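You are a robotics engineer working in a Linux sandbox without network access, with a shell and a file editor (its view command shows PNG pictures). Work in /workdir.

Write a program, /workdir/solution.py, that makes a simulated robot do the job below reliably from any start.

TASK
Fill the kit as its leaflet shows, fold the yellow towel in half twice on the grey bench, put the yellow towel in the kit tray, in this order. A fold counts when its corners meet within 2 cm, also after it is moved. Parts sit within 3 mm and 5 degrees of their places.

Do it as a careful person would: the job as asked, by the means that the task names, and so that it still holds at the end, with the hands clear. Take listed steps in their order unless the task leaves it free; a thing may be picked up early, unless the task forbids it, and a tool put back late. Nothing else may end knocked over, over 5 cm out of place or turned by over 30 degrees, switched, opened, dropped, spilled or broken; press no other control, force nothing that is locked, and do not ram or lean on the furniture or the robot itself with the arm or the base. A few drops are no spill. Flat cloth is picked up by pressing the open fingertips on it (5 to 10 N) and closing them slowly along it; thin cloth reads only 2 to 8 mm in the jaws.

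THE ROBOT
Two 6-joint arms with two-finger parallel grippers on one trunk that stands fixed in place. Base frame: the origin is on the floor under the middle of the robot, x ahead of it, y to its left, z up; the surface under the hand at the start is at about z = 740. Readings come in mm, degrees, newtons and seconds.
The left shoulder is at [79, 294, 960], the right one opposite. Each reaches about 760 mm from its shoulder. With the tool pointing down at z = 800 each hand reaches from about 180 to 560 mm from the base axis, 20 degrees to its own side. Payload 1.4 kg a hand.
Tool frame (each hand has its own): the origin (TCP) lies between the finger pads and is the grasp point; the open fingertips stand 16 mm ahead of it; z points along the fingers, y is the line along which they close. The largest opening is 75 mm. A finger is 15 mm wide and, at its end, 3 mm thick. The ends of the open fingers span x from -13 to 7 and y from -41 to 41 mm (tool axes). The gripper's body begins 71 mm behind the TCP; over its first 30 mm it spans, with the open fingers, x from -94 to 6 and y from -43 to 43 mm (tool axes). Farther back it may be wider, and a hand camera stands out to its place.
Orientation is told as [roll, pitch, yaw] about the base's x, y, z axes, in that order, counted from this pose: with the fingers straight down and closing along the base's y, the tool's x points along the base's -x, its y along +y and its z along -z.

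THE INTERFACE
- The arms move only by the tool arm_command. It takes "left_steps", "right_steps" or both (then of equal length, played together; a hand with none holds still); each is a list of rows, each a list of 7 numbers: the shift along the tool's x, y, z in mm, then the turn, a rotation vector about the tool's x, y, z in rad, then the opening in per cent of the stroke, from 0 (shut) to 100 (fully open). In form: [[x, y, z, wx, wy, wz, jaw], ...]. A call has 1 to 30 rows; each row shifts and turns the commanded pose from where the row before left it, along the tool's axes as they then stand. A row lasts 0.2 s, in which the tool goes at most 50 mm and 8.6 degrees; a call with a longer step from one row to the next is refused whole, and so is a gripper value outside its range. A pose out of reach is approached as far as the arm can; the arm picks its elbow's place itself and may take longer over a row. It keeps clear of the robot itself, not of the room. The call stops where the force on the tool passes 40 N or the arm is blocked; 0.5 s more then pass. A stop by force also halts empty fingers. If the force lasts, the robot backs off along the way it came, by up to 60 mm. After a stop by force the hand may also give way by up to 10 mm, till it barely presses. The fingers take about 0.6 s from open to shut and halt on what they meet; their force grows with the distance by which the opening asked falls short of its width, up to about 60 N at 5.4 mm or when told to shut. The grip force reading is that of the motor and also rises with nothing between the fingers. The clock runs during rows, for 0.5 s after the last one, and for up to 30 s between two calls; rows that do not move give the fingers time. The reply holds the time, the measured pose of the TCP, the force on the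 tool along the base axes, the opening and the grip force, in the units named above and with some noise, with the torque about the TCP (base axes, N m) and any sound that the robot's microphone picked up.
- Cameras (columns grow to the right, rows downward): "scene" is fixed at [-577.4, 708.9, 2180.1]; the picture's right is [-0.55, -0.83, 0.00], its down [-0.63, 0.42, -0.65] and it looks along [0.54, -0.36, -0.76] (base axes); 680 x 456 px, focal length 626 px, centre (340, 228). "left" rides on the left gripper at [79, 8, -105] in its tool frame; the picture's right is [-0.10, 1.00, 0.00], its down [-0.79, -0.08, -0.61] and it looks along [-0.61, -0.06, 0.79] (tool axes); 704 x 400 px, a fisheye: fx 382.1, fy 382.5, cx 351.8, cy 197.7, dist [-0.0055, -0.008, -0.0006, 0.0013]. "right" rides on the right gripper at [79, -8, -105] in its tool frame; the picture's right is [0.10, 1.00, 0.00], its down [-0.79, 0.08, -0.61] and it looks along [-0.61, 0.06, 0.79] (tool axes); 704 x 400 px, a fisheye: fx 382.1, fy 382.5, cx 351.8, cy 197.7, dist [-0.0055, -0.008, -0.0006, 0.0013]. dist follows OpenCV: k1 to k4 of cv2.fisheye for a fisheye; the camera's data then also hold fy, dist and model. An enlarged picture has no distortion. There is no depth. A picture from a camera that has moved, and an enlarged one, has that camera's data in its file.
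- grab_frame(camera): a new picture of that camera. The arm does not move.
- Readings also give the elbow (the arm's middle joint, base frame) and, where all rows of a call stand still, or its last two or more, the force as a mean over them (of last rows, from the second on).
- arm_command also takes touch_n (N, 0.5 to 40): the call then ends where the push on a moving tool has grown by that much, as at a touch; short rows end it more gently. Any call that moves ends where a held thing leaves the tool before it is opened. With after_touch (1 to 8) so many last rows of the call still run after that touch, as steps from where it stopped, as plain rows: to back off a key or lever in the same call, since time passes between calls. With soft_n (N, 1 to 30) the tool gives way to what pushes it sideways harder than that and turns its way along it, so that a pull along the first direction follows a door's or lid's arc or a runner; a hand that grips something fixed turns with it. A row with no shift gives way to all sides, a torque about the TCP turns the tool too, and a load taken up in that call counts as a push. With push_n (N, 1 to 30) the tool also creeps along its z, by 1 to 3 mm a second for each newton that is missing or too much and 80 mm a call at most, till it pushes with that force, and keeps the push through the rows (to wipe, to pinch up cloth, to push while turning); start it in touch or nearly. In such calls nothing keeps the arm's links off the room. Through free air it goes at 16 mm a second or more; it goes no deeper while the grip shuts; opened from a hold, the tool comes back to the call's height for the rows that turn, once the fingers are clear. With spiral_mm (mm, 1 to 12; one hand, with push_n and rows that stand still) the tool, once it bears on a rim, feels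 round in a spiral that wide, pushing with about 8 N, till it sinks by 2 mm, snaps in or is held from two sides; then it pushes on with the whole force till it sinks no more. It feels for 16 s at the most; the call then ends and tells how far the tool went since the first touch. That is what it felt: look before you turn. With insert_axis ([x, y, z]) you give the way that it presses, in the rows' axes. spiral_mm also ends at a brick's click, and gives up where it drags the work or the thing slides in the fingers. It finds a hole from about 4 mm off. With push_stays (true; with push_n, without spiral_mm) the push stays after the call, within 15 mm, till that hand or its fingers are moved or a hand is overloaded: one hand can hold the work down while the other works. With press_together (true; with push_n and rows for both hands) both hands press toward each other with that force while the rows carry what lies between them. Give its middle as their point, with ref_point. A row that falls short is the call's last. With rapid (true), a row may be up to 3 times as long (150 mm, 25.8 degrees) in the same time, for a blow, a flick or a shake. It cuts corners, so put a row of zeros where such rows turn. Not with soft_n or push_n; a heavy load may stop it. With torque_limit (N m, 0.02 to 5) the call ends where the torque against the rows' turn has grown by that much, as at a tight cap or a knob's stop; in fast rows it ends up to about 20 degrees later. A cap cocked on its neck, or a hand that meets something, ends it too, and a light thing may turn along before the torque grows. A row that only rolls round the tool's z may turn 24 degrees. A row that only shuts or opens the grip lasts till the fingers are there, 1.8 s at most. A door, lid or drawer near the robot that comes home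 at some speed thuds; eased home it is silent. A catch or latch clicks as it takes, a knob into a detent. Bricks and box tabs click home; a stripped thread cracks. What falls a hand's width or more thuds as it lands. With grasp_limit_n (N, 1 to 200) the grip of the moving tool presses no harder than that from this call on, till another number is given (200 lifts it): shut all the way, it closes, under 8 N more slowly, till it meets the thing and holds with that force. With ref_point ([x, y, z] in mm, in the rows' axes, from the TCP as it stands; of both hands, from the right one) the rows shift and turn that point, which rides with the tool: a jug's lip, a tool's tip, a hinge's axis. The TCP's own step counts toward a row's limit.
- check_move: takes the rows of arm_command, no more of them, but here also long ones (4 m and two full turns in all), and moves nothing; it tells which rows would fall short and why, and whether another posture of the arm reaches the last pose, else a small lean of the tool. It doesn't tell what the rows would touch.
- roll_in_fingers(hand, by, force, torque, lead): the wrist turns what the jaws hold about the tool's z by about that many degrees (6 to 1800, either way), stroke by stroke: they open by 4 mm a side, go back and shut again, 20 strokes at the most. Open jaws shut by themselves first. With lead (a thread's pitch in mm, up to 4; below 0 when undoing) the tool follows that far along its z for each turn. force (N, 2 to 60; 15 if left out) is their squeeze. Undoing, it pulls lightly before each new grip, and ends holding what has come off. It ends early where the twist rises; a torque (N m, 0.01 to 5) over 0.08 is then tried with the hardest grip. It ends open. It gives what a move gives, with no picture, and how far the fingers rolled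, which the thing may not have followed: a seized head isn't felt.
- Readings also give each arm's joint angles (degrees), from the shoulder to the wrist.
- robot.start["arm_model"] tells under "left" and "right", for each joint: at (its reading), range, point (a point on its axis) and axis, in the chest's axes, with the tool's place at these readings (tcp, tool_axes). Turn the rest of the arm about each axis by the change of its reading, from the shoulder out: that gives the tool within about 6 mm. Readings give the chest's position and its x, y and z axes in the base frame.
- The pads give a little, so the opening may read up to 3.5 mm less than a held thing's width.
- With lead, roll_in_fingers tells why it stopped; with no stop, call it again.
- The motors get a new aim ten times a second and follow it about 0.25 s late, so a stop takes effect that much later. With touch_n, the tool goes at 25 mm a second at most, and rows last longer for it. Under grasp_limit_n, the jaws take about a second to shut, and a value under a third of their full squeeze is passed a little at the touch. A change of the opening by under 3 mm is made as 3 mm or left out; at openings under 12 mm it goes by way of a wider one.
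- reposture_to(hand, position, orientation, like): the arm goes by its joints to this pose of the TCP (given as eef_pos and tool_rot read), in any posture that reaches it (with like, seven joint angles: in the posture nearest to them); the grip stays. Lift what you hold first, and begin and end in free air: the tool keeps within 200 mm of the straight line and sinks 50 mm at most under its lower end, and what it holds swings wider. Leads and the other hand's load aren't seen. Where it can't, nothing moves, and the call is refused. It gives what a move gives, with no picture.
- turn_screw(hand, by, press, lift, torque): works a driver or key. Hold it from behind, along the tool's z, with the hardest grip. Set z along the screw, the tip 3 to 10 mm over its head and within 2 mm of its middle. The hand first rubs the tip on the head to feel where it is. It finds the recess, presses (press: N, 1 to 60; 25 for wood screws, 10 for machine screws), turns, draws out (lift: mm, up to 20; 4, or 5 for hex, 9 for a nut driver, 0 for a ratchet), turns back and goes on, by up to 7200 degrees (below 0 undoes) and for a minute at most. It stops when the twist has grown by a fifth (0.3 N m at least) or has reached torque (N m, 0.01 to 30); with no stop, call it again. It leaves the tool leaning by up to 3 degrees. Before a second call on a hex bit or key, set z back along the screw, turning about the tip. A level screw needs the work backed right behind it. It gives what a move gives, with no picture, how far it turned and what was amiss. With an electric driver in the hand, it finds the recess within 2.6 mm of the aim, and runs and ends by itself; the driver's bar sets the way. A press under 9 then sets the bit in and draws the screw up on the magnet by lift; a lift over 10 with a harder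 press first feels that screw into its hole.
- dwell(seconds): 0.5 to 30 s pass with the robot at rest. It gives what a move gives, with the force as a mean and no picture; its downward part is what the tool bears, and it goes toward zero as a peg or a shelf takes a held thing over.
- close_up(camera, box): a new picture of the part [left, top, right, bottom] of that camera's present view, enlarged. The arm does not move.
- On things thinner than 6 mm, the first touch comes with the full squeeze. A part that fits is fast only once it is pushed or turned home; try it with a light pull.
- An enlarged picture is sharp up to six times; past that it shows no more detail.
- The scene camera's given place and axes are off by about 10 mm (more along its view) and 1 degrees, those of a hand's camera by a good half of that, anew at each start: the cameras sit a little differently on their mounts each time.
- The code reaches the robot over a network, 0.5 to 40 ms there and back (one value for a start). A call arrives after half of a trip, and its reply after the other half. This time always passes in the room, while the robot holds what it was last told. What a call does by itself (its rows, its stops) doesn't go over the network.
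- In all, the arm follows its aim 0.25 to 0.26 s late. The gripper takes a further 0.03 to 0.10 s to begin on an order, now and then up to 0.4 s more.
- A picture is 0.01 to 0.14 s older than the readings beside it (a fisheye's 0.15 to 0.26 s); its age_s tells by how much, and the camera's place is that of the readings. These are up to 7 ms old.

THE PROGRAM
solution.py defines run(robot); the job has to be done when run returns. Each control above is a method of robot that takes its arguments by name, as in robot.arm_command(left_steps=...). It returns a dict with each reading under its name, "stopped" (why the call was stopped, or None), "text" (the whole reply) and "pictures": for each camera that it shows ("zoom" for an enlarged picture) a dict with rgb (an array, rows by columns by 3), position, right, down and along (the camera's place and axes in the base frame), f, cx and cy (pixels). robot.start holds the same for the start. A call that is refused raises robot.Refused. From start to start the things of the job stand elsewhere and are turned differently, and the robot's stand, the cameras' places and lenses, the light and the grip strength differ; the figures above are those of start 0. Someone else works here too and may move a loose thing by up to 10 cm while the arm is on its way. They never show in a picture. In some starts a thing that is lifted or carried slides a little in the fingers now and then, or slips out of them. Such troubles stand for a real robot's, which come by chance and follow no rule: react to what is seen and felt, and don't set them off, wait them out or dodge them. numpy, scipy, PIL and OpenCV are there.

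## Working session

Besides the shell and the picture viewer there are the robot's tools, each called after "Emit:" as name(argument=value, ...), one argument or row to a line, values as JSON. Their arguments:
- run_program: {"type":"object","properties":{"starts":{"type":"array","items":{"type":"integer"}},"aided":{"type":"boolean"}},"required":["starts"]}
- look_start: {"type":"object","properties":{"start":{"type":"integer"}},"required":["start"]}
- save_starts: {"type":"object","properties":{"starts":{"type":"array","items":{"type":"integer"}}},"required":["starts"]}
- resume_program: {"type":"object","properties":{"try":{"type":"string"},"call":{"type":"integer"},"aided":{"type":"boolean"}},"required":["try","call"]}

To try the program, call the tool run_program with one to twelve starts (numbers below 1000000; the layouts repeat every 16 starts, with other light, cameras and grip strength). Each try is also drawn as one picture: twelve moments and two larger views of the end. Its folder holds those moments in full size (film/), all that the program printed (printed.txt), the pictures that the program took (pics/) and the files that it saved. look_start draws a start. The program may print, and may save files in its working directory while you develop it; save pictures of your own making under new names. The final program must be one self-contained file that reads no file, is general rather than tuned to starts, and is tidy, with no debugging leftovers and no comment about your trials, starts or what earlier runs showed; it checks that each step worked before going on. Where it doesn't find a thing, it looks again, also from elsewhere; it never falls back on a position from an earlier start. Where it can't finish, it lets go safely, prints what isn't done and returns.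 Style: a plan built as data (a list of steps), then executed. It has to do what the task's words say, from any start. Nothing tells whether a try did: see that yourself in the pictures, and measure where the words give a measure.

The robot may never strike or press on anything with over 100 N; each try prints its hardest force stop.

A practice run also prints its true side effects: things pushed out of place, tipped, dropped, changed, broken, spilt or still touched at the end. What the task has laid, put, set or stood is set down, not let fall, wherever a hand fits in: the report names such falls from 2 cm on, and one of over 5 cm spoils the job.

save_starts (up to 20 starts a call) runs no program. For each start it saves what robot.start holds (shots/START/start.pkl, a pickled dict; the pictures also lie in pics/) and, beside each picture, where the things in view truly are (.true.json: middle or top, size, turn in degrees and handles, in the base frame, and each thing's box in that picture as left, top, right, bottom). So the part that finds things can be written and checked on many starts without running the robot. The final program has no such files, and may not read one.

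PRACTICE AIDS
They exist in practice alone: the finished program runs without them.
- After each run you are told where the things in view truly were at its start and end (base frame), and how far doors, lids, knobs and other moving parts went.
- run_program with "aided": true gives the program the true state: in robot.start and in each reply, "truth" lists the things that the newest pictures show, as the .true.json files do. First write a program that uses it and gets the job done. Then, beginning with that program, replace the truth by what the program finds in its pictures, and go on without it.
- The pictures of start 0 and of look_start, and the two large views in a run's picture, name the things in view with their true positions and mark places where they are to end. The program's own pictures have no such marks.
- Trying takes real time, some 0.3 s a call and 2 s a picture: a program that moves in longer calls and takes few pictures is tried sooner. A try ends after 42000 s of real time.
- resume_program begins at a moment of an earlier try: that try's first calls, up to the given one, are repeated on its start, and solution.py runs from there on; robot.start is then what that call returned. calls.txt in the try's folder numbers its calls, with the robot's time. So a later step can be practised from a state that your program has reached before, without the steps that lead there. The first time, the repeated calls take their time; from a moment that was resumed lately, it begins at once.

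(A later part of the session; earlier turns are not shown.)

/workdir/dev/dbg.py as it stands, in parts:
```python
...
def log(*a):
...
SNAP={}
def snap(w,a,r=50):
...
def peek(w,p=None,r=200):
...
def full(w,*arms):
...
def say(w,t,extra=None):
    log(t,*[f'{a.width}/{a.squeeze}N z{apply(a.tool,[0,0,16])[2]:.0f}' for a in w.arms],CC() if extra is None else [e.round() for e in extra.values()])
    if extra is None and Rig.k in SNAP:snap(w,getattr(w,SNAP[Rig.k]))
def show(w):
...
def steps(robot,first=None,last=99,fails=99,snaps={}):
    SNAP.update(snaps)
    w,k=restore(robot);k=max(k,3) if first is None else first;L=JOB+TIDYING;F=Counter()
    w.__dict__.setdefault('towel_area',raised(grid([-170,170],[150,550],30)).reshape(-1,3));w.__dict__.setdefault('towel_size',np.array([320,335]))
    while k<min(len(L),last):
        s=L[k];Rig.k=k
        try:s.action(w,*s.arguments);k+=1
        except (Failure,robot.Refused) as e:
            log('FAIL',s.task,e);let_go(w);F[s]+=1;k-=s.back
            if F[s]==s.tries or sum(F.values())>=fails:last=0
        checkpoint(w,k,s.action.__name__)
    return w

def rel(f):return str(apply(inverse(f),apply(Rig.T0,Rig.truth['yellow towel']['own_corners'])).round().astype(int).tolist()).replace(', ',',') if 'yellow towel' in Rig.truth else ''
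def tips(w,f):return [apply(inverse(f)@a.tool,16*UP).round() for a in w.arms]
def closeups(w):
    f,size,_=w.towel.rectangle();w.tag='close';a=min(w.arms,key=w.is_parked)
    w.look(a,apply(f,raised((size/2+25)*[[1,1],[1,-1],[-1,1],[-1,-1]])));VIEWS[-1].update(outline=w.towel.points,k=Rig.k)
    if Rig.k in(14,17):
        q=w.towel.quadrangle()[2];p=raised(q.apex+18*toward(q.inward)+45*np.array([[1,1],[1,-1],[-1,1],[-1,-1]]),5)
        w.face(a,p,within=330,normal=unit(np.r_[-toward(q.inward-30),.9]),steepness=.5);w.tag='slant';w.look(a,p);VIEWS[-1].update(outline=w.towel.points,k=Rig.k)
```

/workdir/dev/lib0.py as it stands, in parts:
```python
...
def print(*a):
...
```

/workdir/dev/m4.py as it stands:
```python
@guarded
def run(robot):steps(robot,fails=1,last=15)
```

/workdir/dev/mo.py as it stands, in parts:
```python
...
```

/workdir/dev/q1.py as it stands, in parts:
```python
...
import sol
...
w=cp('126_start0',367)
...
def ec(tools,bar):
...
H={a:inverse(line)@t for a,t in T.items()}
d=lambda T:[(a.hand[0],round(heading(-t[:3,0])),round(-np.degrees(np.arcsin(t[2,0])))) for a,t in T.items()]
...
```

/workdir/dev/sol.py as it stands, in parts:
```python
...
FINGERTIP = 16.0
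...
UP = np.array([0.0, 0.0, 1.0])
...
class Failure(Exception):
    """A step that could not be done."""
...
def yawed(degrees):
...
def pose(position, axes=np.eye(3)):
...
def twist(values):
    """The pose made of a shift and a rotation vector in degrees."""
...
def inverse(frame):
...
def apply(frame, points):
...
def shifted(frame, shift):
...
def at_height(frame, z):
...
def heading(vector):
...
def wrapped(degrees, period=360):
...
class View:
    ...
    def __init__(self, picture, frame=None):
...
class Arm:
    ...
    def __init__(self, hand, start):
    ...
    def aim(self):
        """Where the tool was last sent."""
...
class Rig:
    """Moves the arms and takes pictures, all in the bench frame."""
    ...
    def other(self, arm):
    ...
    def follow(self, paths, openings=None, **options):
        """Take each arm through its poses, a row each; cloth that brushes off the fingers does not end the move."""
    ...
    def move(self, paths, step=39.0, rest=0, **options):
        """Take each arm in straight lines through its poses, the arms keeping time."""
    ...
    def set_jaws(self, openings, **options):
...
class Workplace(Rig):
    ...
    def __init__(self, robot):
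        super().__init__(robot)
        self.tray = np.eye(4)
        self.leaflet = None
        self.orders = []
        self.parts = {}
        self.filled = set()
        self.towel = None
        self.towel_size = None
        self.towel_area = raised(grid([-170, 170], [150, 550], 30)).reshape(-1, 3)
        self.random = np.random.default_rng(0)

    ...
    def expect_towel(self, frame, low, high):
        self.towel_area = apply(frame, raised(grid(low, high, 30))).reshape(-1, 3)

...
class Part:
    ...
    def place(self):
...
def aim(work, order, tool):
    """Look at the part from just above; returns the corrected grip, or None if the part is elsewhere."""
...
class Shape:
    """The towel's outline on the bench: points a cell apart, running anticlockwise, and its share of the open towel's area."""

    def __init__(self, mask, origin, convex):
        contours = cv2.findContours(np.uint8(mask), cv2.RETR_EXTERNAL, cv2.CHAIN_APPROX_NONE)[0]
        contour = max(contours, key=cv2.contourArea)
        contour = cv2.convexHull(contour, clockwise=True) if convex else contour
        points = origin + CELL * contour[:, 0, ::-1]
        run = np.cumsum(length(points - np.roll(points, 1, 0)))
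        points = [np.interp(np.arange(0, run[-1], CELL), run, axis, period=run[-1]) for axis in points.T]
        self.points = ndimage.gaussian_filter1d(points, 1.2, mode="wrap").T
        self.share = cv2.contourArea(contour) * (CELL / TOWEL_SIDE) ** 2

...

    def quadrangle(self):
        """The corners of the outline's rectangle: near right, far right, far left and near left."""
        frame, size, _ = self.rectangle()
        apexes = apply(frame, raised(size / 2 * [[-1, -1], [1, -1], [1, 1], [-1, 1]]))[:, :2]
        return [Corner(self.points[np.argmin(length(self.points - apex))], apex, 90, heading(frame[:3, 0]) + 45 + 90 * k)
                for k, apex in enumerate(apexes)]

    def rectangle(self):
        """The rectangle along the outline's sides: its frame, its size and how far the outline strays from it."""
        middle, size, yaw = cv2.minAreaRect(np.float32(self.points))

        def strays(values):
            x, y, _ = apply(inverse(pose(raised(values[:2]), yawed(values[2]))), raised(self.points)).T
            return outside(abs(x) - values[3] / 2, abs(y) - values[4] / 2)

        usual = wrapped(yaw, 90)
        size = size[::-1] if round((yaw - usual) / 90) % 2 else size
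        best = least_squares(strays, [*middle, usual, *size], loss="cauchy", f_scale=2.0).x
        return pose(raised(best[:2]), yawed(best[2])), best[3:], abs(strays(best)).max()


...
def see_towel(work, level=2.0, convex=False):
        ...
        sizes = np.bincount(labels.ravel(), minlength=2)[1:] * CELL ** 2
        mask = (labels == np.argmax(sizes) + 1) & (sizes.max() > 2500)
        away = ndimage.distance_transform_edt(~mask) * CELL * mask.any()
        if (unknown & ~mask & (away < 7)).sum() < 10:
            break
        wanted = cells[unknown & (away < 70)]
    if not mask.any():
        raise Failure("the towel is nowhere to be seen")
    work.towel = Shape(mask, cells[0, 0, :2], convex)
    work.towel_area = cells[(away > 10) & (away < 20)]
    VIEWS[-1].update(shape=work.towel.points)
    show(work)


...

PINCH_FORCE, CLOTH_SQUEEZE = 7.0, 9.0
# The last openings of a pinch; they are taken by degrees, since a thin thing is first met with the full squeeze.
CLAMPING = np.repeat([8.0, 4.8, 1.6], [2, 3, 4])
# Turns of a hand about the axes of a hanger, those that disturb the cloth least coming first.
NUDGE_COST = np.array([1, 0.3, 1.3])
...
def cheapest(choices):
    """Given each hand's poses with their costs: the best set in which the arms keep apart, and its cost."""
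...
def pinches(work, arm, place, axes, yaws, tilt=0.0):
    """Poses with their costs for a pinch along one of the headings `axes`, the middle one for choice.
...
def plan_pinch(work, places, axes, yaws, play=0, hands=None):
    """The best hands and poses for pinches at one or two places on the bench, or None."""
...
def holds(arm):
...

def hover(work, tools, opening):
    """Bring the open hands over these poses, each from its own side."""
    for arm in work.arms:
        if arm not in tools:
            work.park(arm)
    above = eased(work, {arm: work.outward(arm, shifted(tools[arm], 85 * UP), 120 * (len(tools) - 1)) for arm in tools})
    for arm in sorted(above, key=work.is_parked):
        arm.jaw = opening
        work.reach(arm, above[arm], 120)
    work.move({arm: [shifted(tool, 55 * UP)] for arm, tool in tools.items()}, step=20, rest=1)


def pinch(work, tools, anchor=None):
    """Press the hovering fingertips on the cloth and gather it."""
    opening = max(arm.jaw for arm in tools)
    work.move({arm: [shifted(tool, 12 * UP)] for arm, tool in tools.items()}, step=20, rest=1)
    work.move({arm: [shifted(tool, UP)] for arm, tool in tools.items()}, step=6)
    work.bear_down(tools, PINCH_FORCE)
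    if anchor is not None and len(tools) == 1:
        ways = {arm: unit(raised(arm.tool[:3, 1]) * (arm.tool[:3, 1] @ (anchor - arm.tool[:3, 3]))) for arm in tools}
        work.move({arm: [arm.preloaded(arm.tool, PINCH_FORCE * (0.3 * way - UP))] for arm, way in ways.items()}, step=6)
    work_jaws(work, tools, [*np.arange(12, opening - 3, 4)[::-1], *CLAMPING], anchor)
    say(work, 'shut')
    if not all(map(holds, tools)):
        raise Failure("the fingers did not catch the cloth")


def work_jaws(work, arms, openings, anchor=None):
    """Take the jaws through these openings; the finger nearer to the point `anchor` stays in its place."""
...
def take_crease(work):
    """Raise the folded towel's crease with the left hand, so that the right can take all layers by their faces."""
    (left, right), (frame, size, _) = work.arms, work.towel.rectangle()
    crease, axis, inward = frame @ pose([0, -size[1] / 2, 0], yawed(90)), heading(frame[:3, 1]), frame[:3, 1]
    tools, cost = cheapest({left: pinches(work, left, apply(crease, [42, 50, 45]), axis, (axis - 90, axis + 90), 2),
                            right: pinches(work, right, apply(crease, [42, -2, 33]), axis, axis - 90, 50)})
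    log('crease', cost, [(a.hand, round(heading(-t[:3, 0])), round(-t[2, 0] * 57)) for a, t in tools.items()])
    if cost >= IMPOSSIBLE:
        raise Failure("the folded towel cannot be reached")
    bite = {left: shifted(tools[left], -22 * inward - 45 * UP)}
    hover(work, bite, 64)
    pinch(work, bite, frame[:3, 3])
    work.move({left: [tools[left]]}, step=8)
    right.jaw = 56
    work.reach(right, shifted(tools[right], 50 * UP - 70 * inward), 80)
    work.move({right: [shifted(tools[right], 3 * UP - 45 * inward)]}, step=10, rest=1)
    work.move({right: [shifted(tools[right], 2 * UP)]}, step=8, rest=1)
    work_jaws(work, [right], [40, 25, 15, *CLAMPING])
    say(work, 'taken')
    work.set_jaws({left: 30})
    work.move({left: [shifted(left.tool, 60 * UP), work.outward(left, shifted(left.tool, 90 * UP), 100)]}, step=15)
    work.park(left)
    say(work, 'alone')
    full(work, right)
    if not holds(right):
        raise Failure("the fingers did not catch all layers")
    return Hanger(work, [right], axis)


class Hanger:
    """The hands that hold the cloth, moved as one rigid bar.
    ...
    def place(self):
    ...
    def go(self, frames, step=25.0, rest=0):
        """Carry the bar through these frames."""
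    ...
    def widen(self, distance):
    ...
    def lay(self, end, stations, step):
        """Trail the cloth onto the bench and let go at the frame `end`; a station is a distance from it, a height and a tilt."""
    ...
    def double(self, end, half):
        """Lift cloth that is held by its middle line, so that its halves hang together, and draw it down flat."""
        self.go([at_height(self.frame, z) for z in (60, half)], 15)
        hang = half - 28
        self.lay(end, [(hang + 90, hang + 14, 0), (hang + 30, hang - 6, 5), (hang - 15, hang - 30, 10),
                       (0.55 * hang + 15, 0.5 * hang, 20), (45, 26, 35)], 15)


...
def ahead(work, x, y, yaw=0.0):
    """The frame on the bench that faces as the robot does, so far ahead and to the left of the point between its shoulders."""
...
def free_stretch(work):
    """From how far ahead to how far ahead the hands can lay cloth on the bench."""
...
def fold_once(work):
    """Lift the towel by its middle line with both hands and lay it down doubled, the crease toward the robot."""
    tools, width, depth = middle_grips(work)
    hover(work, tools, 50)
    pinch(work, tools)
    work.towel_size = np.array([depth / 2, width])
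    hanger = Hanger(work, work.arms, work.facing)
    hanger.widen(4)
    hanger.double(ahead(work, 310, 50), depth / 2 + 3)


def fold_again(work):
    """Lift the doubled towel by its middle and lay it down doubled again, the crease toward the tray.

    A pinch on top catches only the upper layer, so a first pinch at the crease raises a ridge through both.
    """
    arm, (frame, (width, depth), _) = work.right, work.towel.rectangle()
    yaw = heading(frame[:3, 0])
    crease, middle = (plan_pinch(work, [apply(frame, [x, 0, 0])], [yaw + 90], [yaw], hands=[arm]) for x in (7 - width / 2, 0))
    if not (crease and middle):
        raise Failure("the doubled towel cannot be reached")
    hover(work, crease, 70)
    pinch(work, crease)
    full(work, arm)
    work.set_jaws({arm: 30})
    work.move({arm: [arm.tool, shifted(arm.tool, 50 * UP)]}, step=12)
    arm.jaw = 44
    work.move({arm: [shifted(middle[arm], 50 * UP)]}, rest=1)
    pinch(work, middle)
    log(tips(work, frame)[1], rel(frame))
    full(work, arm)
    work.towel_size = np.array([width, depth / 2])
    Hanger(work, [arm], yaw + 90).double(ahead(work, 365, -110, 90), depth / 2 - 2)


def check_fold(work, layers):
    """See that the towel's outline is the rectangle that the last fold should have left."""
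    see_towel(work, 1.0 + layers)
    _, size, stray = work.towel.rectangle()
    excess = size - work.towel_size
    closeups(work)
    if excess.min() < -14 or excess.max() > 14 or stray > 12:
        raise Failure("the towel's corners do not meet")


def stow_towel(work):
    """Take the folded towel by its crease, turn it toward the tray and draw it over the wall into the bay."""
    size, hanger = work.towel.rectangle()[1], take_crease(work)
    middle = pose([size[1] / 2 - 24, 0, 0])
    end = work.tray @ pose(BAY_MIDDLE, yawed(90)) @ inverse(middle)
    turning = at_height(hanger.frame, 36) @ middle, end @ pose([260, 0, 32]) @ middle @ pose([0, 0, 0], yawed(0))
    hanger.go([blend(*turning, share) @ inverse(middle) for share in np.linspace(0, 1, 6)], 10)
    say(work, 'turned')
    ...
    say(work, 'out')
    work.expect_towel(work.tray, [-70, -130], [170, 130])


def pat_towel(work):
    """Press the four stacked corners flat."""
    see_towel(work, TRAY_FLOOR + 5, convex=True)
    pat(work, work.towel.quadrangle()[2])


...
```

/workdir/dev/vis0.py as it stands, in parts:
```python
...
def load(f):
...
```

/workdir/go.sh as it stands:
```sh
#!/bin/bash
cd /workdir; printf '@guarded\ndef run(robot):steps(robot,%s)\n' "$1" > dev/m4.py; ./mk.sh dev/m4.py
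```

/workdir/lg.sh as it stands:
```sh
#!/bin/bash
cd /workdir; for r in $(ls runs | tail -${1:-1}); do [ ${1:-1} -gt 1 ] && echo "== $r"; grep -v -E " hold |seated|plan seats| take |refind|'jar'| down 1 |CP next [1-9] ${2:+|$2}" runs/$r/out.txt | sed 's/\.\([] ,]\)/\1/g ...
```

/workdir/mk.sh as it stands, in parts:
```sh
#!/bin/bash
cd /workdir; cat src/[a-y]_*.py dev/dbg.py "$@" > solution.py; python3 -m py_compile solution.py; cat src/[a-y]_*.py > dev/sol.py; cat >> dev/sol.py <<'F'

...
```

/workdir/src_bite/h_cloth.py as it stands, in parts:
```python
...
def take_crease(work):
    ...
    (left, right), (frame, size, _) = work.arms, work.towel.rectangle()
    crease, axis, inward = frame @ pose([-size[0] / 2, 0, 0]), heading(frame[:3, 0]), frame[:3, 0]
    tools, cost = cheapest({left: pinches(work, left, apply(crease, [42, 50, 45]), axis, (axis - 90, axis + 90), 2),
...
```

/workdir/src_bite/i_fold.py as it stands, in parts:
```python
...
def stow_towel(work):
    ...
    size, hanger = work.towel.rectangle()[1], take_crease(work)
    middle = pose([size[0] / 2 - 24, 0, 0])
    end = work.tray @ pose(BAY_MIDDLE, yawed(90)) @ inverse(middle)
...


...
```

```bash
cd /workdir/dev && cat > q2.py <<'EOF'
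exec(open('q1.py').read().split('for A in')[0])
import json,glob
for s in range(16):
    for t in json.load(open(glob.glob(f'/workdir/shots/{s}/pics/*scene*.true.json')[0])):
        if isinstance(t,dict) and t['name']=='kit tray' and 'centre' in t:print(s,np.round(t['centre'][:2]),end='; ')
print()
w.tray=shifted(w.tray,[0,-100,0])
for A in (-30,-40):
  for cx,cy in itertools.product((350,375,405),(15,-30,-80)):
    c=ahead(w,cx,cy,A);end=c@pose([-55,0,0])
    st=((170,149,0),(140,129,5),(89,67,20),(0,9,40))
    cs=[ec({a:f@h for a,h in H.items()},f) for f in [end@twist([x,0,z,0,-t,0]) for x,z,t in st]]
    P=apply(c,[[-65,0,0],[55,0,0]]);arms=w.arms
    t,cost=cheapest({a:pinches(w,a,p,A+90,(A,A+180)) for a,p in zip(arms,P)})
    H2={a:inverse(c@pose([0,0,0],yawed(90)))@x for a,x in t.items()};end=ahead(w,340,-90,45)
    c2=[ec({a:f@h for a,h in H2.items()},f) for f in [end@twist([x,0,z,0,-t,0]) for x,z,t in st]]
    print(A,cx,cy,cs,round(cost),d(t),c2)
EOF
python3 q2.py | tail -19
```

```text
-30 350 15 [16, 8, 0, 16] 65 [('l', -30, 45), ('r', -30, -6)] [32, 16, 0, 0]
-30 350 -30 [24, 8, 0, 18] 65 [('l', -30, 39), ('r', -30, -12)] [32, 16, 0, 0]
-30 350 -80 [32, 16, 0, 18] 61 [('l', -30, 30), ('r', -30, -18)] [32, 24, 0, 0]
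-30 375 15 [24, 8, 0, 0] 71 [('l', -30, 24), ('r', -30, 12)] [40, 40, 40, 40]
-30 375 -30 [32, 16, 0, 0] 70 [('l', -30, 45), ('r', -30, -3)] [32, 18, 0, 24]
-30 375 -80 [32, 24, 0, 0] 64 [('l', -30, 42), ('r', -30, -9)] [32, 16, 0, 0]
-30 405 15 [32, 16, 0, 0] 83 [('l', -30, 30), ('r', -30, 18)] [41, 41, 41, 41]
-30 405 -30 [32, 24, 0, 0] 72 [('l', -30, 24), ('r', -30, 12)] [40, 40, 40, 40]
-30 405 -80 [40, 24, 0, 0] 71 [('l', -30, 24), ('r', -30, 12)] [40, 40, 40, 40]
-40 350 15 [24, 8, 0, 24] 62 [('l', -40, 30), ('r', -40, -18)] [32, 24, 0, 0]
-40 350 -30 [24, 16, 0, 24] 61 [('l', -40, 27), ('r', -40, -21)] [40, 24, 0, 8]
-40 350 -80 [32, 24, 0, 24] 60 [('l', -40, 27), ('r', -40, -21)] [40, 24, 0, 8]
-40 375 15 [24, 16, 0, 16] 72 [('l', -40, 24), ('r', -40, 12)] [40, 40, 40, 40]
-40 375 -30 [32, 16, 0, 16] 64 [('l', -40, 39), ('r', -40, -12)] [32, 16, 0, 0]
-40 375 -80 [40, 24, 0, 16] 60 [('l', -40, 30), ('r', -40, -18)] [32, 24, 0, 0]
-40 405 15 [32, 24, 0, 16] 76 [('l', -40, 24), ('r', -40, 12)] [40, 40, 40, 40]
-40 405 -30 [40, 24, 0, 16] 72 [('l', -40, 24), ('r', -40, 12)] [40, 40, 40, 40]
-40 405 -80 [40, 32, 0, 16] 63 [('l', -40, 45), ('r', -40, -6)] [32, 16, 0, 0]
```

```bash
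cd /workdir && ./ed <<'EOF'
g=F('g')
g.rep('''    def quadrangle(self):
        """The corners of the outline's rectangle: near right, far right, far left and near left."""
        frame, size, _ = self.rectangle()''','''    def quadrangle(self):
        """The corners of the outline's rectangle, anticlockwise from the right end of the crease."""
        frame, size, _ = self.rectangle()''')
g.rep("def __init__(self, mask, origin, convex):","def __init__(self, mask, origin, trailing, convex):\n        self.trailing = trailing")
g.rep("usual = wrapped(yaw, 90)","usual = self.trailing + wrapped(yaw - self.trailing, 90)")
g.rep("Shape(mask, cells[0, 0, :2], convex)","Shape(mask, cells[0, 0, :2], work.towel_trailing, convex)")
c=F('c')
c.rep("        self.towel_area = apply(frame,","        self.towel_trailing = heading(frame[:3, 0])\n        self.towel_area = apply(frame,")
c.rep("        self.towel_size = None\n","        self.towel_size = None\n        self.towel_trailing = 0.0\n")
i=F('i')
i.rep("hanger.double(ahead(work, 310, 50), depth / 2 + 3)","hanger.double(ahead(work, 352, 15, -38) @ pose([-58, 0, 0]), depth / 2)")
i.sub('def fold_again','def check_fold','''def fold_again(work):
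    """Lift the doubled towel by its middle line and lay it down doubled again, the crease toward the tray."""
    frame, (width, depth), _ = work.towel.rectangle()
    yaw = heading(frame[:3, 0])
    tools = plan_pinch(work, apply(frame, [[16 - width / 2, 0, 0], [width / 2 - 24, 0, 0]]), [yaw + 90] * 2, [yaw] * 2)
    if tools is None:
        raise Failure("the doubled towel cannot be reached")
    hover(work, tools, 56)
    pinch(work, tools)
    log(tips(work, frame), rel(frame))
    full(work, *work.arms)
    work.towel_size = np.array([depth / 2, width])
    hanger = Hanger(work, work.arms, yaw + 90)
    hanger.widen(3)
    hanger.double(ahead(work, 335, -30, 48), depth / 2)


''')
h=F('h')
h.sub("        self.go([at_height(self.frame, z) for z in (60, half)], 15)","\n\ndef pat","""        self.go([at_height(self.frame, z) for z in (60, half + 5)], 15)
        self.lay(end, [(half + 35, half - 2, 0), (half, half - 31, 5), (half - 40, half - 55, 10),
                       (0.55 * half, 0.5 * half - 12, 20), (45, 26, 35)], 15)
""")
h.rep("""# The last openings of a pinch; they are taken by degrees, since a thin thing is first met with the full squeeze.
CLAMPING = np.repeat([8.0, 4.8, 1.6], [2, 3, 4])
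""","")
h.rep("7.0, 9.0","7.0, 2.4")
h.rep('''    work_jaws(work, tools, [*np.arange(12, opening - 3, 4)[::-1], *CLAMPING], anchor)
''','''    work_jaws(work, tools, [*np.arange(8.5, opening - 3, 4)[::-1], 8.5], anchor)
    clamp(work, tools)
''')
h.rep('work_jaws(work, [right], [40, 25, 15, *CLAMPING])','''work_jaws(work, [right], [40, 25, 15, 8.5])
    clamp(work, [right])''')
h.rep('def hover','''def clamp(work, arms):
    """Shut the jaws by degrees till they just hold the cloth; a hard squeeze would jam its layers into each other."""
    for opening in (4.2, 3.0, 2.0, 1.2):
        loose = {arm: opening for arm in arms if arm.squeeze < CLOTH_SQUEEZE or arm.jaw > 5}
        if loose:
            work.set_jaws(loose)


def hover''')
d=F('dev/dbg.py')
d.rep("w.__dict__.setdefault('towel_size'","w.__dict__.setdefault('towel_trailing',0);w.towel and w.towel.__dict__.setdefault('trailing',0);w.__dict__.setdefault('towel_size'")
d.rep("    if extra is None and Rig.k in SNAP:snap(w,getattr(w,SNAP[Rig.k]))","    if t in SNAP.get(Rig.k,''):peek(w)")
EOF
./go.sh 'fails=1,last=15,snaps={13:"hung"}'
```

```text
(no output)
```

Emit:
resume_program(
  try="092_start0",
  call=346,
  aided=true,
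)

```text
start 0: the program ran to its end; ended at 900 s after 54 calls; force stops 0; side effects: none; picture: runs/127_start0/film.png
truly, at the start (base frame, mm): red plum stamp middle [372.0, -189.0, 760.0], turned 6.0 degrees; blue wave stamp middle [398.0, -303.0, 760.0], turned 167.0 degrees; green pine stamp middle [606.0, -168.0, 760.0], turned 37.0 degrees; purple iris stamp middle [316.0, -292.0, 760.0], turned 147.0 degrees; red ink jar middle [464.0, -340.0, 760.0], turned 137.0 degrees; blue ink jar middle [444.0, -231.0, 760.0], turned 59.0 degrees; green ink jar middle [509.0, -223.0, 760.0], turned 87.0 degrees; yellow towel middle [476.0, 320.0, 761.0], its own corners [[503.0, 335.0, 741.0], [512.0, 238.0, 748.0], [498.0, 262.0, 789.0], [377.0, 364.0, 741.0]], 28% lying open; grey bench top [585.0, 180.0, 740.0], turned 90.0 degrees; kit tray top [499.0, -5.0, 745.0], turned 90.0 degrees; kit tray middle [445.0, -5.0, 753.0], turned -90.0 degrees
truly, at the end (base frame, mm): red plum stamp middle [316.0, -224.0, 765.0], turned -91.0 degrees; blue wave stamp middle [315.0, -276.0, 765.0], turned -91.0 degrees; green pine stamp middle [314.0, -328.0, 765.0], turned -91.0 degrees; purple iris stamp middle [312.0, -380.0, 765.0], turned -91.0 degrees; red ink jar middle [367.0, -239.0, 765.0], turned -121.0 degrees; blue ink jar middle [366.0, -303.0, 765.0], turned 56.0 degrees; green ink jar middle [363.0, -367.0, 765.0], turned 115.0 degrees; yellow towel middle [447.0, 10.0, 746.0], its own corners [[550.0, 34.0, 749.0], [553.0, 39.0, 741.0], [557.0, 27.0, 741.0], [550.0, 4.0, 741.0]], 27% lying open; grey bench top [585.0, 180.0, 740.0], turned 90.0 degrees; kit tray top [504.0, -306.0, 745.0], turned 89.0 degrees; kit leaflet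 middle [786.0, 47.0, 873.0], turned -83.0 degrees; kit tray middle [450.0, -305.0, 753.0], turned -91.0 degrees
```

```bash
cd /workdir && ./lg.sh; cd dev; python3 vt.py 1 snap,close,slant 3 0.6
```

```text
346: hem 326 332 180 318.0 [5 2] True [[1,-162,6],[317,-161,10],[316,171,1],[-1,168,3]]
355: STOP stopped in row 2 left hand: the held thing left the tool; the commanded pose is now the measured one
357: shut 2.5/3.2N z2 2.5/3.8N z3 [[112,233,4],[-158,233,10],[-163,-99,1],[110,-97,5]]
359: hung 2.5/3.1N z152 2.5/3.9N z154 [[191,47,17],[168,63,13],[-50,-180,14],[-41,-184,13]]
360: laid 2.5/2.7N z7 2.5/4.6N z7 [[128,94,8],[128,95,1],[-79,-166,1],[-74,-166,4]]
364: CP next 12 fold_once t 807.6 109
371: shape 0.49 [-37 11] -38 [155 333] 6 [8, 4, -1, 2] [[128,94,8],[128,95,1],[-79,-166,1],[-74,-166,4]]
373: CP next 13 check_fold t 830.1 124
380: STOP stopped in row 12 left hand: the held thing left the tool; the commanded pose is now the measured one
382: STOP stopped in row 2 right hand: the held thing left the tool; the commanded pose is now the measured one
383: STOP stopped in row 2 left hand: the held thing left the tool; the commanded pose is now the measured one
383: shut 2.5/60.6N z6 4.1/60.0N z7 [[107,87,7],[107,88,1],[-64,-152,1],[-49,-143,3]]
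383: [[-62, -1, 6], [48, -1, 7]] [[66,148,7],[65,149,1],[79,-145,1],[86,-129,3]]
387: hung 2.5/60.2N z163 4.0/59.7N z160 [137,77,4] [[7,-7,0],[19,15,12],[8,-22,22]] SPREAD 40
389: laid 2.5/59.7N z12 3.8/60.2N z17 [111,32,1] [[-7,-23,0],[-4,13,1],[-6,11,9]] SPREAD 36
393: CP next 14 fold_again t 882.8 272
396: shape 0.25 [0 16] 50 [170 157] 7 [2, 7, 9, 5] [108,44,1] [[4,-12,0],[-3,-35,0],[-3,-5,8]] SPREAD 35
400: CP next 15 check_fold t 900.4 284
400: real time 284
```

View /workdir/dev/v.png

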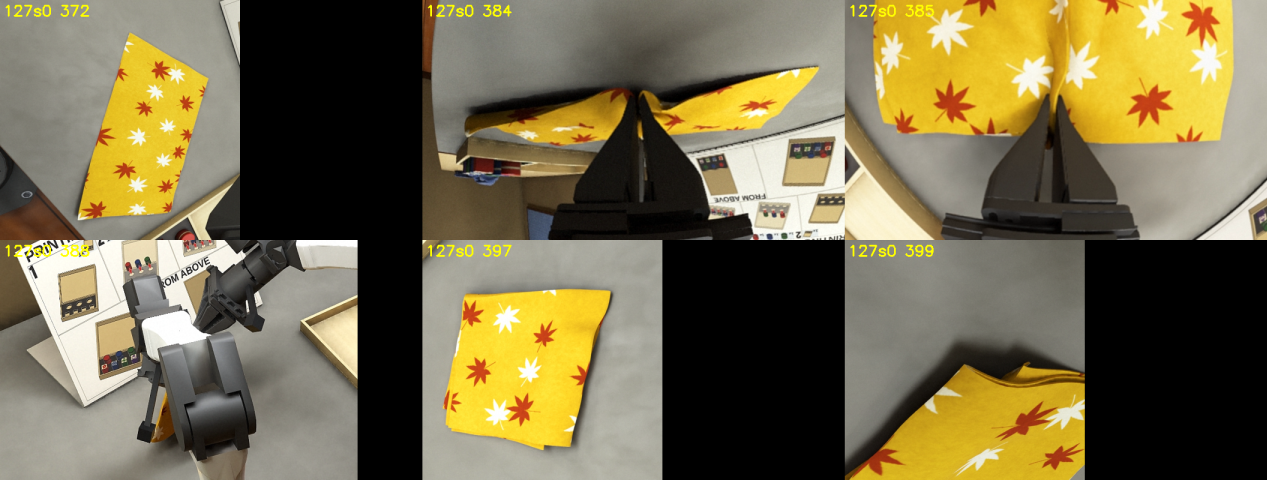

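```bash
cd /workdir && ls shots/0 shots/0/pics; python3 - <<'EOF'
import json,glob
for s in range(16):
    f=glob.glob(f'/workdir/shots/{s}/pics/*scene*.true.json')[0]
    J=json.load(open(f));J=J if isinstance(J,list) else J.get('things',J)
    o={}
    for t in J:
        if t['name'] in('kit tray','kit leaflet','grey bench'):o[t['name'][-5:]+('c' if 'centre' in t else 't')]=[round(v) for v in (t.get('centre') or t.get('top'))[:2]]
    print(s,o)
EOF
```

```text
shots/0:
pics
start.pkl

shots/0/pics:
000_left.json
000_left.png
000_left.true.json
000_right.json
000_right.png
000_right.true.json
000_scene.json
000_scene.png
000_scene.true.json
0 {'bencht': [585, 180], ' trayt': [499, -5], ' trayc': [445, -5]}
1 {'bencht': [535, 180], ' trayt': [449, -5], ' trayc': [395, -5]}
2 {'bencht': [470, -357], ' trayt': [279, -427], ' trayc': [240, -389]}
3 {'bencht': [535, 30], ' trayt': [449, -155], ' trayc': [395, -155]}
4 {'bencht': [535, 80], ' trayt': [449, -105], ' trayc': [395, -105]}
5 {'bencht': [535, 130], ' trayt': [449, -55], ' trayc': [395, -55], 'afletc': [687, 28]}
6 {'bencht': [585, -20], ' trayt': [499, -205], ' trayc': [445, -205]}
7 {'bencht': [635, 180], ' trayt': [549, -5], ' trayc': [495, -5]}
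8 {'bencht': [535, 180], ' trayt': [449, -5], ' trayc': [395, -5]}
9 {'bencht': [535, 130], ' trayt': [449, -55], ' trayc': [395, -55]}
10 {'bencht': [585, 30], ' trayt': [499, -155], ' trayc': [445, -155]}
11 {'bencht': [635, 130], ' trayt': [549, -55], ' trayc': [495, -55]}
12 {'bencht': [535, 80], ' trayt': [449, -105], ' trayc': [395, -105]}
13 {'bencht': [585, 130], ' trayt': [499, -55], ' trayc': [445, -55]}
14 {'bencht': [585, 130], ' trayt': [499, -55], ' trayc': [445, -55]}
15 {'bencht': [635, 80], ' trayt': [549, -105], ' trayc': [495, -105]}
```

```bash
cd /workdir && ./ed <<'EOF'
i=F('i')
i.rep("hanger.double(ahead(work, 352, 15, -38) @ pose([-58, 0, 0]), depth / 2)","hanger.double(ahead(work, free_stretch(work)[0] + 62, 70, 38), depth / 2)")
i.rep("hanger.double(ahead(work, 335, -30, 48), depth / 2)","hanger.double(ahead(work, 320, 60, -20), depth / 2)")
i.rep("    hover(work, tools, 56)\n","    hover(work, tools, (58, 42))\n")
h=F('h')
h.rep("def hover(work, tools, opening):","def hover(work, tools, openings):")
h.rep('''    for arm in sorted(above, key=work.is_parked):
        arm.jaw = opening
''','''    for arm, opening in zip(tools, np.broadcast_to(openings, len(tools))):
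        arm.jaw = opening
    for arm in sorted(above, key=work.is_parked):
''')
h.rep("    opening = max(arm.jaw for arm in tools)\n","")
h.rep("work_jaws(work, tools, [*np.arange(8.5, opening - 3, 4)[::-1], 8.5], anchor)","work_jaws(work, tools, 8.5, anchor)")
h.rep("work_jaws(work, [right], [40, 25, 15, 8.5])","work_jaws(work, [right], 8.5)")
h.sub("def work_jaws","def take_crease",'''def work_jaws(work, arms, opening, anchor=None):
    """Take the jaws slowly to this opening; the finger nearer to the point `anchor` stays in its place."""
    count, paths, openings = int(max(abs(arm.jaw - opening) for arm in arms) / 4) + 2, {}, {}
    for arm in arms:
        way = arm.aim[:3, 1] * [1, 1, abs(arm.aim[2, 1]) > 0.4]
        way *= 0 if anchor is None else np.sign(way @ (anchor - arm.aim[:3, 3]))
        openings[arm] = [*np.linspace(arm.jaw, opening, count)[1:], opening]
        paths[arm] = [shifted(arm.aim, (arm.jaw - jaw) / 2 * way) for jaw in openings[arm]]
    work.follow(paths, openings, grasp_limit_n=9)


''')
h.rep("            work.set_jaws(loose)\n","            work.set_jaws(loose)\n            log('  clamp', opening, [(a.hand[0], a.width, a.squeeze) for a in arms], work.last['clock'])\n")
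i.rep("work_jaws(work, hanger.hands, [14, 20, 20],","work_jaws(work, hanger.hands, 20,")
a=F('a')
a.rep("jaws = {arm: np.broadcast_to(arm.jaw if openings is None else openings, count) for arm in paths}","jaws = openings or {arm: [arm.jaw] * count for arm in paths}")
EOF
./go.sh 'fails=1,last=15,snaps={13:"hung"}'
```

```text
(no output)
```

Emit:
resume_program(
  try="092_start0",
  call=346,
  aided=true,
)

```text
start 0: the program ran to its end; ended at 898 s after 46 calls; force stops 0; side effects: none; picture: runs/128_start0/film.png
truly, at the start (base frame, mm): red plum stamp middle [372.0, -189.0, 760.0], turned 6.0 degrees; blue wave stamp middle [398.0, -303.0, 760.0], turned 167.0 degrees; green pine stamp middle [606.0, -168.0, 760.0], turned 37.0 degrees; purple iris stamp middle [316.0, -292.0, 760.0], turned 147.0 degrees; red ink jar middle [464.0, -340.0, 760.0], turned 137.0 degrees; blue ink jar middle [444.0, -231.0, 760.0], turned 59.0 degrees; green ink jar middle [509.0, -223.0, 760.0], turned 87.0 degrees; yellow towel middle [476.0, 320.0, 761.0], its own corners [[503.0, 335.0, 741.0], [512.0, 238.0, 748.0], [498.0, 262.0, 789.0], [377.0, 364.0, 741.0]], 28% lying open; grey bench top [585.0, 180.0, 740.0], turned 90.0 degrees; kit tray top [499.0, -5.0, 745.0], turned 90.0 degrees; kit tray middle [445.0, -5.0, 753.0], turned -90.0 degrees
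truly, at the end (base frame, mm): red plum stamp middle [316.0, -224.0, 765.0], turned -91.0 degrees; blue wave stamp middle [315.0, -276.0, 765.0], turned -91.0 degrees; green pine stamp middle [314.0, -328.0, 765.0], turned -91.0 degrees; purple iris stamp middle [312.0, -380.0, 765.0], turned -91.0 degrees; red ink jar middle [367.0, -239.0, 765.0], turned -121.0 degrees; blue ink jar middle [366.0, -303.0, 765.0], turned 56.0 degrees; green ink jar middle [363.0, -367.0, 765.0], turned 115.0 degrees; yellow towel middle [498.0, 37.0, 753.0], its own corners [[588.0, 20.0, 742.0], [527.0, 26.0, 741.0], [562.0, 9.0, 741.0], [554.0, -24.0, 741.0]], 17% lying open; grey bench top [585.0, 180.0, 740.0], turned 90.0 degrees; kit tray top [504.0, -306.0, 745.0], turned 89.0 degrees; kit leaflet middle [786.0, 47.0, 873.0], turned -83.0 degrees; kit tray middle [450.0, -305.0, 753.0], turned -91.0 degrees
```

```bash
cd /workdir && ./lg.sh; cd dev; python3 vt.py 1 snap,close,slant 3 0.6
```

```text
346: hem 326 332 180 318.0 [5 2] True [[1,-162,6],[317,-161,10],[316,171,1],[-1,168,3]]
355:  clamp 4.2 ['l', 4.6, 0.1, 'r', 3.8, 0.1] 787.1
356:  clamp 3.0 ['l', 1.9, 60.0, 'r', 3.8, 0.0] 788.8
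357:  clamp 2.0 ['l', 3.6, 0.1, 'r', 2.5, 4.3] 790.4
358:  clamp 1.2 ['l', 2.3, 12.6, 'r', 2.5, 4.0] 791.8
358: shut 2.3/12.6N z1 2.5/4.0N z1 [[108,234,6],[-160,233,11],[-162,-100,1],[108,-97,6]]
360: hung 2.3/12.1N z154 2.5/4.2N z157 [[-4,318,12],[-36,299,18],[176,53,17],[183,81,19]]
361: laid 2.3/12.1N z12 2.5/3.7N z10 [[-76,279,1],[-98,231,1],[139,30,1],[140,30,8]]
365: CP next 12 fold_once t 816.1 153
371: shape 0.49 [-26 104] 41 [158 331] 4 [2, 6, 3, 2] [[-77,279,4],[-100,231,1],[138,29,1],[140,29,7]]
373: CP next 13 check_fold t 837.3 167
380: STOP stopped in row 12 left hand: the held thing left the tool; the commanded pose is now the measured one
382:  clamp 4.2 ['r', 4.4, 2.9, 'l', 5.5, 10.3] 873.4
382: shut 5.5/10.3N z4 4.4/2.9N z4 [[-67,264,4],[-93,220,1],[124,38,1],[124,37,7]]
382: [[53, 1, 4], [-66, 2, 4]] [[74,148,4],[26,132,1],[71,-148,1],[70,-149,7]]
385: STOP stopped in row 5 right hand: the held thing left the tool; the commanded pose is now the measured one
387: REACH ['left hand o: row 17 row 17: the arm would meet the other arm; short by 3.0 mm and 6.0 degrees'] [[49, -23, 24, 61, 58, -18], [-49, -46, 46, 69, -29, -96]] [[6.1]]
388: REACH ['left hand o: row 1 row 1: the arm would meet the other arm; short by 5.0 mm and 8.0 degrees'] [[52, -36, 61, 9, 50, -67], [-41, -37, 42, 52, -38, -108]] [[18.1]]
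388: FAIL fold the towel again the hands did not get where they were sent
392: CP next 12 fold_again t 897.6 316
392: real time 316
```

View /workdir/dev/v.png

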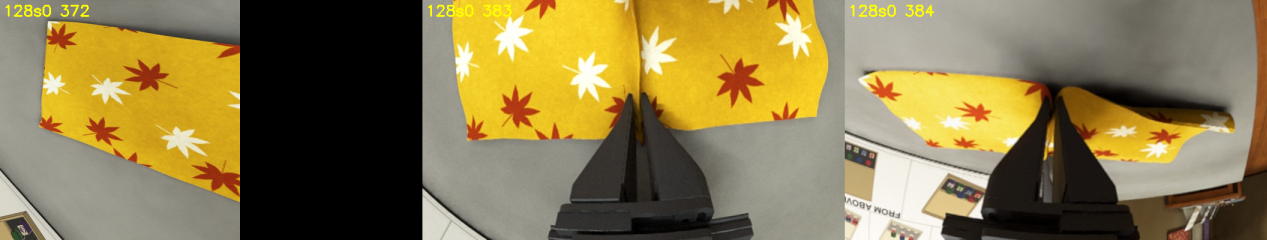

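```bash
cd /workdir && cp -r src src_two && ./ed <<'EOF'
i=F('i')
i.rep("hanger.double(ahead(work, free_stretch(work)[0] + 62, 70, 38), depth / 2)","hanger.double(ahead(work, 300, 40), depth / 2 - 20, free_stretch(work)[1] - 305, 12)")
i.sub('def fold_again','def check_fold','''def fold_again(work):
    """Lift the doubled towel by its middle and lay it down doubled again, the crease toward the tray.

    A pinch on top catches only the upper layer, so a first pinch at the crease raises a ridge through both.
    """
    arm, (frame, (width, depth), _) = work.right, work.towel.rectangle()
    yaw = heading(frame[:3, 0])
    crease, middle = (plan_pinch(work, [apply(frame, [x, 0, 0])], [yaw + 90], [yaw], hands=[arm]) for x in (12 - width / 2, 2))
    if not (crease and middle):
        raise Failure("the doubled towel cannot be reached")
    hover(work, crease, 56)
    pinch(work, crease, 8)
    log(tips(work, frame)[1], rel(frame))
    full(work, arm)
    work.set_jaws({arm: 24})
    work.move({arm: [arm.tool, shifted(arm.tool, 45 * UP)]}, step=12)
    arm.jaw = 42
    work.move({arm: [shifted(middle[arm], 45 * UP)]}, rest=1)
    pinch(work, middle)
    log(tips(work, frame)[1], rel(frame))
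    full(work, arm)
    work.towel_size = np.array([depth / 2, width])
    Hanger(work, [arm], yaw + 90).double(ahead(work, 360, -115, 90), depth / 2 - 24, 280, 28)


''')
h=F('h')
h.sub('def clamp','def hover','')
h.rep("def pinch(work, tools, anchor=None):","def pinch(work, tools, opening=CLOTH_GRIP, anchor=None):")
h.rep("pinch(work, bite, frame[:3, 3])","pinch(work, bite, anchor=frame[:3, 3])")
h.rep('''    work_jaws(work, tools, 8.5, anchor)
    clamp(work, tools)
    say(work, 'shut')
    if not all(map(holds, tools)):
        raise Failure("the fingers did not catch the cloth")
''','''    work_jaws(work, tools, opening, anchor)
    say(work, 'shut')
''')
h.rep('''work_jaws(work, [right], 8.5)
    clamp(work, [right])''','work_jaws(work, [right], CLOTH_GRIP)')
h.rep('''    if not holds(right):
        raise Failure("the fingers did not catch all layers")
''','')
h.rep('''        tips = [apply(arm.tool, FINGERTIP * UP) for arm in arms]
''','''        if not all(map(holds, arms)):
            raise Failure("the fingers did not catch the cloth")
        tips = [apply(arm.tool, FINGERTIP * UP) for arm in arms]
''')
h.rep("PINCH_FORCE, CLOTH_SQUEEZE = 7.0, 2.4","""PINCH_FORCE = 7.0
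# The opening that holds cloth; the full squeeze of shut jaws would jam its layers into each other.
CLOTH_GRIP = 2.0""")
h.sub("def work_jaws","def take_crease",'''def work_jaws(work, arms, opening, anchor=None):
    """Take the jaws slowly to this opening; the finger nearer to the point `anchor` stays in its place."""
    start, paths = max(arm.jaw for arm in arms), {}
    openings = [*np.linspace(start, opening, int(abs(start - opening) / 3.6) + 1)[1:], opening, opening]
    for arm in arms:
        way = arm.aim[:3, 1] * [1, 1, abs(arm.aim[2, 1]) > 0.4]
        way *= 0 if anchor is None else np.sign(way @ (anchor - arm.aim[:3, 3]))
        paths[arm] = [shifted(arm.aim, (start - jaw) / 2 * way) for jaw in openings]
    work.follow(paths, openings, grasp_limit_n=9)


''')
h.rep("def hover(work, tools, openings):","def hover(work, tools, opening):")
h.rep('''    for arm, opening in zip(tools, np.broadcast_to(openings, len(tools))):
        arm.jaw = opening
    for arm in sorted(above, key=work.is_parked):
''','''    for arm in sorted(above, key=work.is_parked):
        arm.jaw = opening
''')
h.sub("    def double(","\n\ndef pat",'''    def double(self, end, hang, run, clearance):
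        """Lift cloth by its middle till its halves hang together, and draw it down flat over the distance `run`.

        The ends brush the bench for a long way first, so that no corner is tucked under.
        """
        self.go([at_height(self.frame, z) for z in (60, hang + clearance + 12)], 15)
        self.lay(end, [(run, hang + clearance, 0), (run - 25, hang + clearance / 2 - 6, 0), (hang + 5, hang - 22, 5),
                       (0.75 * hang, 0.67 * hang, 12), (0.55 * hang, 0.42 * hang, 22), (42, 26, 35)], 15)
''')
a=F('a')
a.rep("jaws = openings or {arm: [arm.jaw] * count for arm in paths}","jaws = {arm: openings or [arm.jaw] * count for arm in paths}")
EOF
./go.sh 'fails=1,last=15,snaps={13:"hung"}'
```

```text
(no output)
```

Emit:
resume_program(
  try="092_start0",
  call=346,
  aided=true,
)

```text
start 0: the program ran to its end; ended at 886 s after 53 calls; force stops 0; side effects: none; picture: runs/129_start0/film.png
truly, at the start (base frame, mm): red plum stamp middle [372.0, -189.0, 760.0], turned 6.0 degrees; blue wave stamp middle [398.0, -303.0, 760.0], turned 167.0 degrees; green pine stamp middle [606.0, -168.0, 760.0], turned 37.0 degrees; purple iris stamp middle [316.0, -292.0, 760.0], turned 147.0 degrees; red ink jar middle [464.0, -340.0, 760.0], turned 137.0 degrees; blue ink jar middle [444.0, -231.0, 760.0], turned 59.0 degrees; green ink jar middle [509.0, -223.0, 760.0], turned 87.0 degrees; yellow towel middle [476.0, 320.0, 761.0], its own corners [[503.0, 335.0, 741.0], [512.0, 238.0, 748.0], [498.0, 262.0, 789.0], [377.0, 364.0, 741.0]], 28% lying open; grey bench top [585.0, 180.0, 740.0], turned 90.0 degrees; kit tray top [499.0, -5.0, 745.0], turned 90.0 degrees; kit tray middle [445.0, -5.0, 753.0], turned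 -90.0 degrees
truly, at the end (base frame, mm): red plum stamp middle [316.0, -224.0, 765.0], turned -91.0 degrees; blue wave stamp middle [315.0, -276.0, 765.0], turned -91.0 degrees; green pine stamp middle [314.0, -328.0, 765.0], turned -91.0 degrees; purple iris stamp middle [312.0, -380.0, 765.0], turned -91.0 degrees; red ink jar middle [367.0, -239.0, 765.0], turned -121.0 degrees; blue ink jar middle [366.0, -303.0, 765.0], turned 56.0 degrees; green ink jar middle [363.0, -367.0, 765.0], turned 115.0 degrees; yellow towel middle [417.0, -44.0, 744.0], its own corners [[495.0, 34.0, 751.0], [488.0, 42.0, 744.0], [486.0, 40.0, 742.0], [483.0, 33.0, 741.0]], 27% lying open; grey bench top [585.0, 180.0, 740.0], turned 90.0 degrees; kit tray top [504.0, -306.0, 745.0], turned 89.0 degrees; kit tray middle [450.0, -305.0, 753.0], turned -91.0 degrees
```

```bash
cd /workdir && ./lg.sh; cd dev; python3 vt.py 1 snap,close,slant 3 0.6
```

```text
346: hem 326 332 180 318.0 [5 2] True [[1,-162,6],[317,-161,10],[316,171,1],[-1,168,3]]
354: shut 2.2/16.2N z1 2.2/20.9N z1 [[109,234,6],[-158,233,10],[-161,-100,1],[109,-97,5]]
356: hung 2.2/16.0N z149 2.2/21.0N z151 [[181,205,13],[140,203,12],[148,-116,8],[171,-106,12]]
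357: laid 2.2/16.1N z7 2.2/20.8N z10 [[52,203,8],[52,203,1],[47,-132,1],[52,-127,7]]
361: CP next 12 fold_once t 800.9 100
364: shape 0.5 [-26 36] 0 [157 336] 6 [3, 5, 4, 2] [[52,203,8],[52,203,1],[47,-132,1],[52,-127,7]]
366: CP next 13 check_fold t 813.3 108
373: STOP stopped in row 14 right hand: the held thing left the tool; the commanded pose is now the measured one
374: shut 18.2/0.1N z201 8.2/0.0N z1 [[38,199,7],[37,199,1],[32,-128,1],[35,-124,7]]
374: [-68 1 1] [[63,163,7],[62,163,1],[58,-164,1],[61,-160,7]]
382: shut 18.2/0.1N z201 5.0/13.0N z2 [[40,190,7],[39,190,1],[31,-118,1],[30,-107,5]]
382: [1 1 2] [[65,154,7],[64,154,1],[57,-154,1],[56,-143,5]]
385: hung 18.2/0.1N z201 4.9/12.1N z164 [28,152,1] [[-3,4,1],[-13,-5,2],[16,18,13]] SPREAD 39
387: laid 18.2/0.1N z201 5.0/12.6N z9 [38,38,1] [[3,7,1],[5,9,3],[12,1,10]] SPREAD 16
391: CP next 14 fold_again t 865.1 212
395: shape 0.26 [-30 -40] 90 [171 160] 6 [4, 6, 8, 8] [38,38,1] [[3,7,1],[5,9,3],[12,1,10]] SPREAD 16
399: CP next 15 check_fold t 886.4 226
399: real time 226
```

View /workdir/dev/v.png

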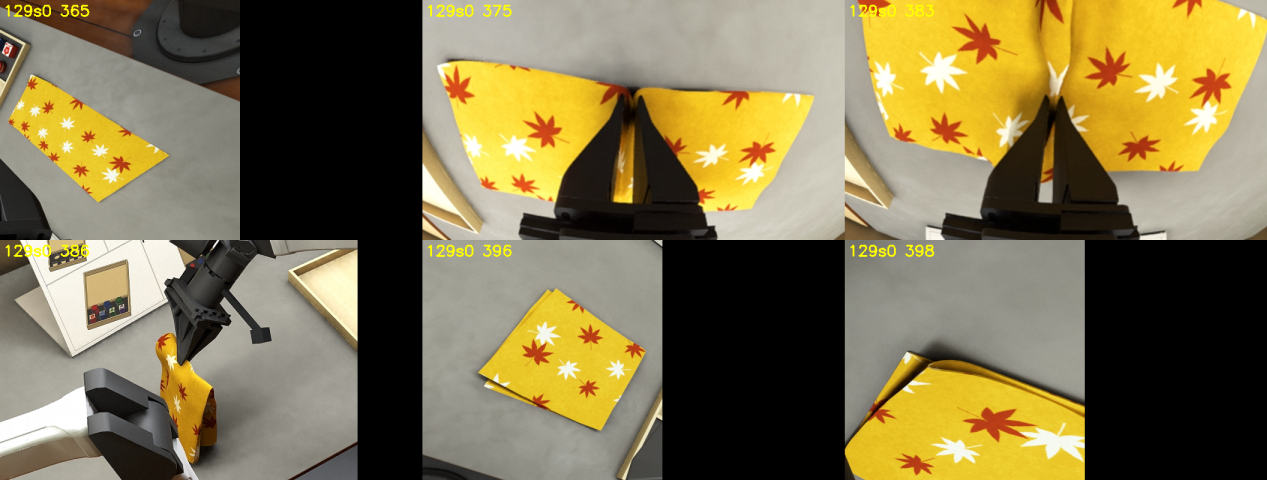

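```bash
cd /workdir && ./ed <<'EOF'
h=F('h')
h.rep("frame @ pose([0, -size[1] / 2, 0], yawed(90)), heading(frame[:3, 1]), frame[:3, 1]","frame @ pose([-size[0] / 2, 0, 0]), heading(frame[:3, 0]), frame[:3, 0]")
h.rep("CLOTH_GRIP = 2.0","CLOTH_GRIP = 2.3")
i=F('i')
i.rep("pose([size[1] / 2 - 24, 0, 0])","pose([size[0] / 2 - 24, 0, 0])")
i.rep(" @ middle @ pose([0, 0, 0], yawed(0))"," @ middle")
i.rep("work.expect_towel(work.tray, [-70, -130], [170, 130])","work.expect_towel(end @ middle, [-130, -120], [130, 120])")
i.rep("work.towel.quadrangle()[2]","work.towel.quadrangle()[1]")
F('dev/dbg.py').rep("q=w.towel.quadrangle()[2]","q=w.towel.quadrangle()[1]")
EOF
./go.sh 'fails=1,last=18,snaps={15:"taken turned"}'
```

```text
(no output)
```

Emit:
resume_program(
  try="129_start0",
  call=399,
  aided=true,
)

```text
start 0: the program ran to its end; ended at 979 s after 38 calls; force stops 0; side effects: none; picture: runs/130_start0/film.png
truly, at the start (base frame, mm): red plum stamp middle [372.0, -189.0, 760.0], turned 6.0 degrees; blue wave stamp middle [398.0, -303.0, 760.0], turned 167.0 degrees; green pine stamp middle [606.0, -168.0, 760.0], turned 37.0 degrees; purple iris stamp middle [316.0, -292.0, 760.0], turned 147.0 degrees; red ink jar middle [464.0, -340.0, 760.0], turned 137.0 degrees; blue ink jar middle [444.0, -231.0, 760.0], turned 59.0 degrees; green ink jar middle [509.0, -223.0, 760.0], turned 87.0 degrees; yellow towel middle [476.0, 320.0, 761.0], its own corners [[503.0, 335.0, 741.0], [512.0, 238.0, 748.0], [498.0, 262.0, 789.0], [377.0, 364.0, 741.0]], 28% lying open; grey bench top [585.0, 180.0, 740.0], turned 90.0 degrees; kit tray top [499.0, -5.0, 745.0], turned 90.0 degrees; kit tray middle [445.0, -5.0, 753.0], turned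 -90.0 degrees
truly, at the end (base frame, mm): red plum stamp middle [316.0, -224.0, 765.0], turned -91.0 degrees; blue wave stamp middle [315.0, -276.0, 765.0], turned -91.0 degrees; green pine stamp middle [314.0, -328.0, 765.0], turned -91.0 degrees; purple iris stamp middle [312.0, -380.0, 765.0], turned -91.0 degrees; red ink jar middle [367.0, -239.0, 765.0], turned -121.0 degrees; blue ink jar middle [366.0, -303.0, 765.0], turned 56.0 degrees; green ink jar middle [363.0, -367.0, 765.0], turned 115.0 degrees; yellow towel middle [496.0, -306.0, 749.0], its own corners [[561.0, -223.0, 755.0], [560.0, -219.0, 749.0], [569.0, -222.0, 747.0], [568.0, -227.0, 746.0]], 27% lying open; grey bench top [585.0, 180.0, 740.0], turned 90.0 degrees; kit tray top [504.0, -306.0, 745.0], turned 89.0 degrees; kit leaflet middle [786.0, 47.0, 873.0], turned -83.0 degrees; kit tray middle [450.0, -305.0, 753.0], turned -91.0 degrees
```

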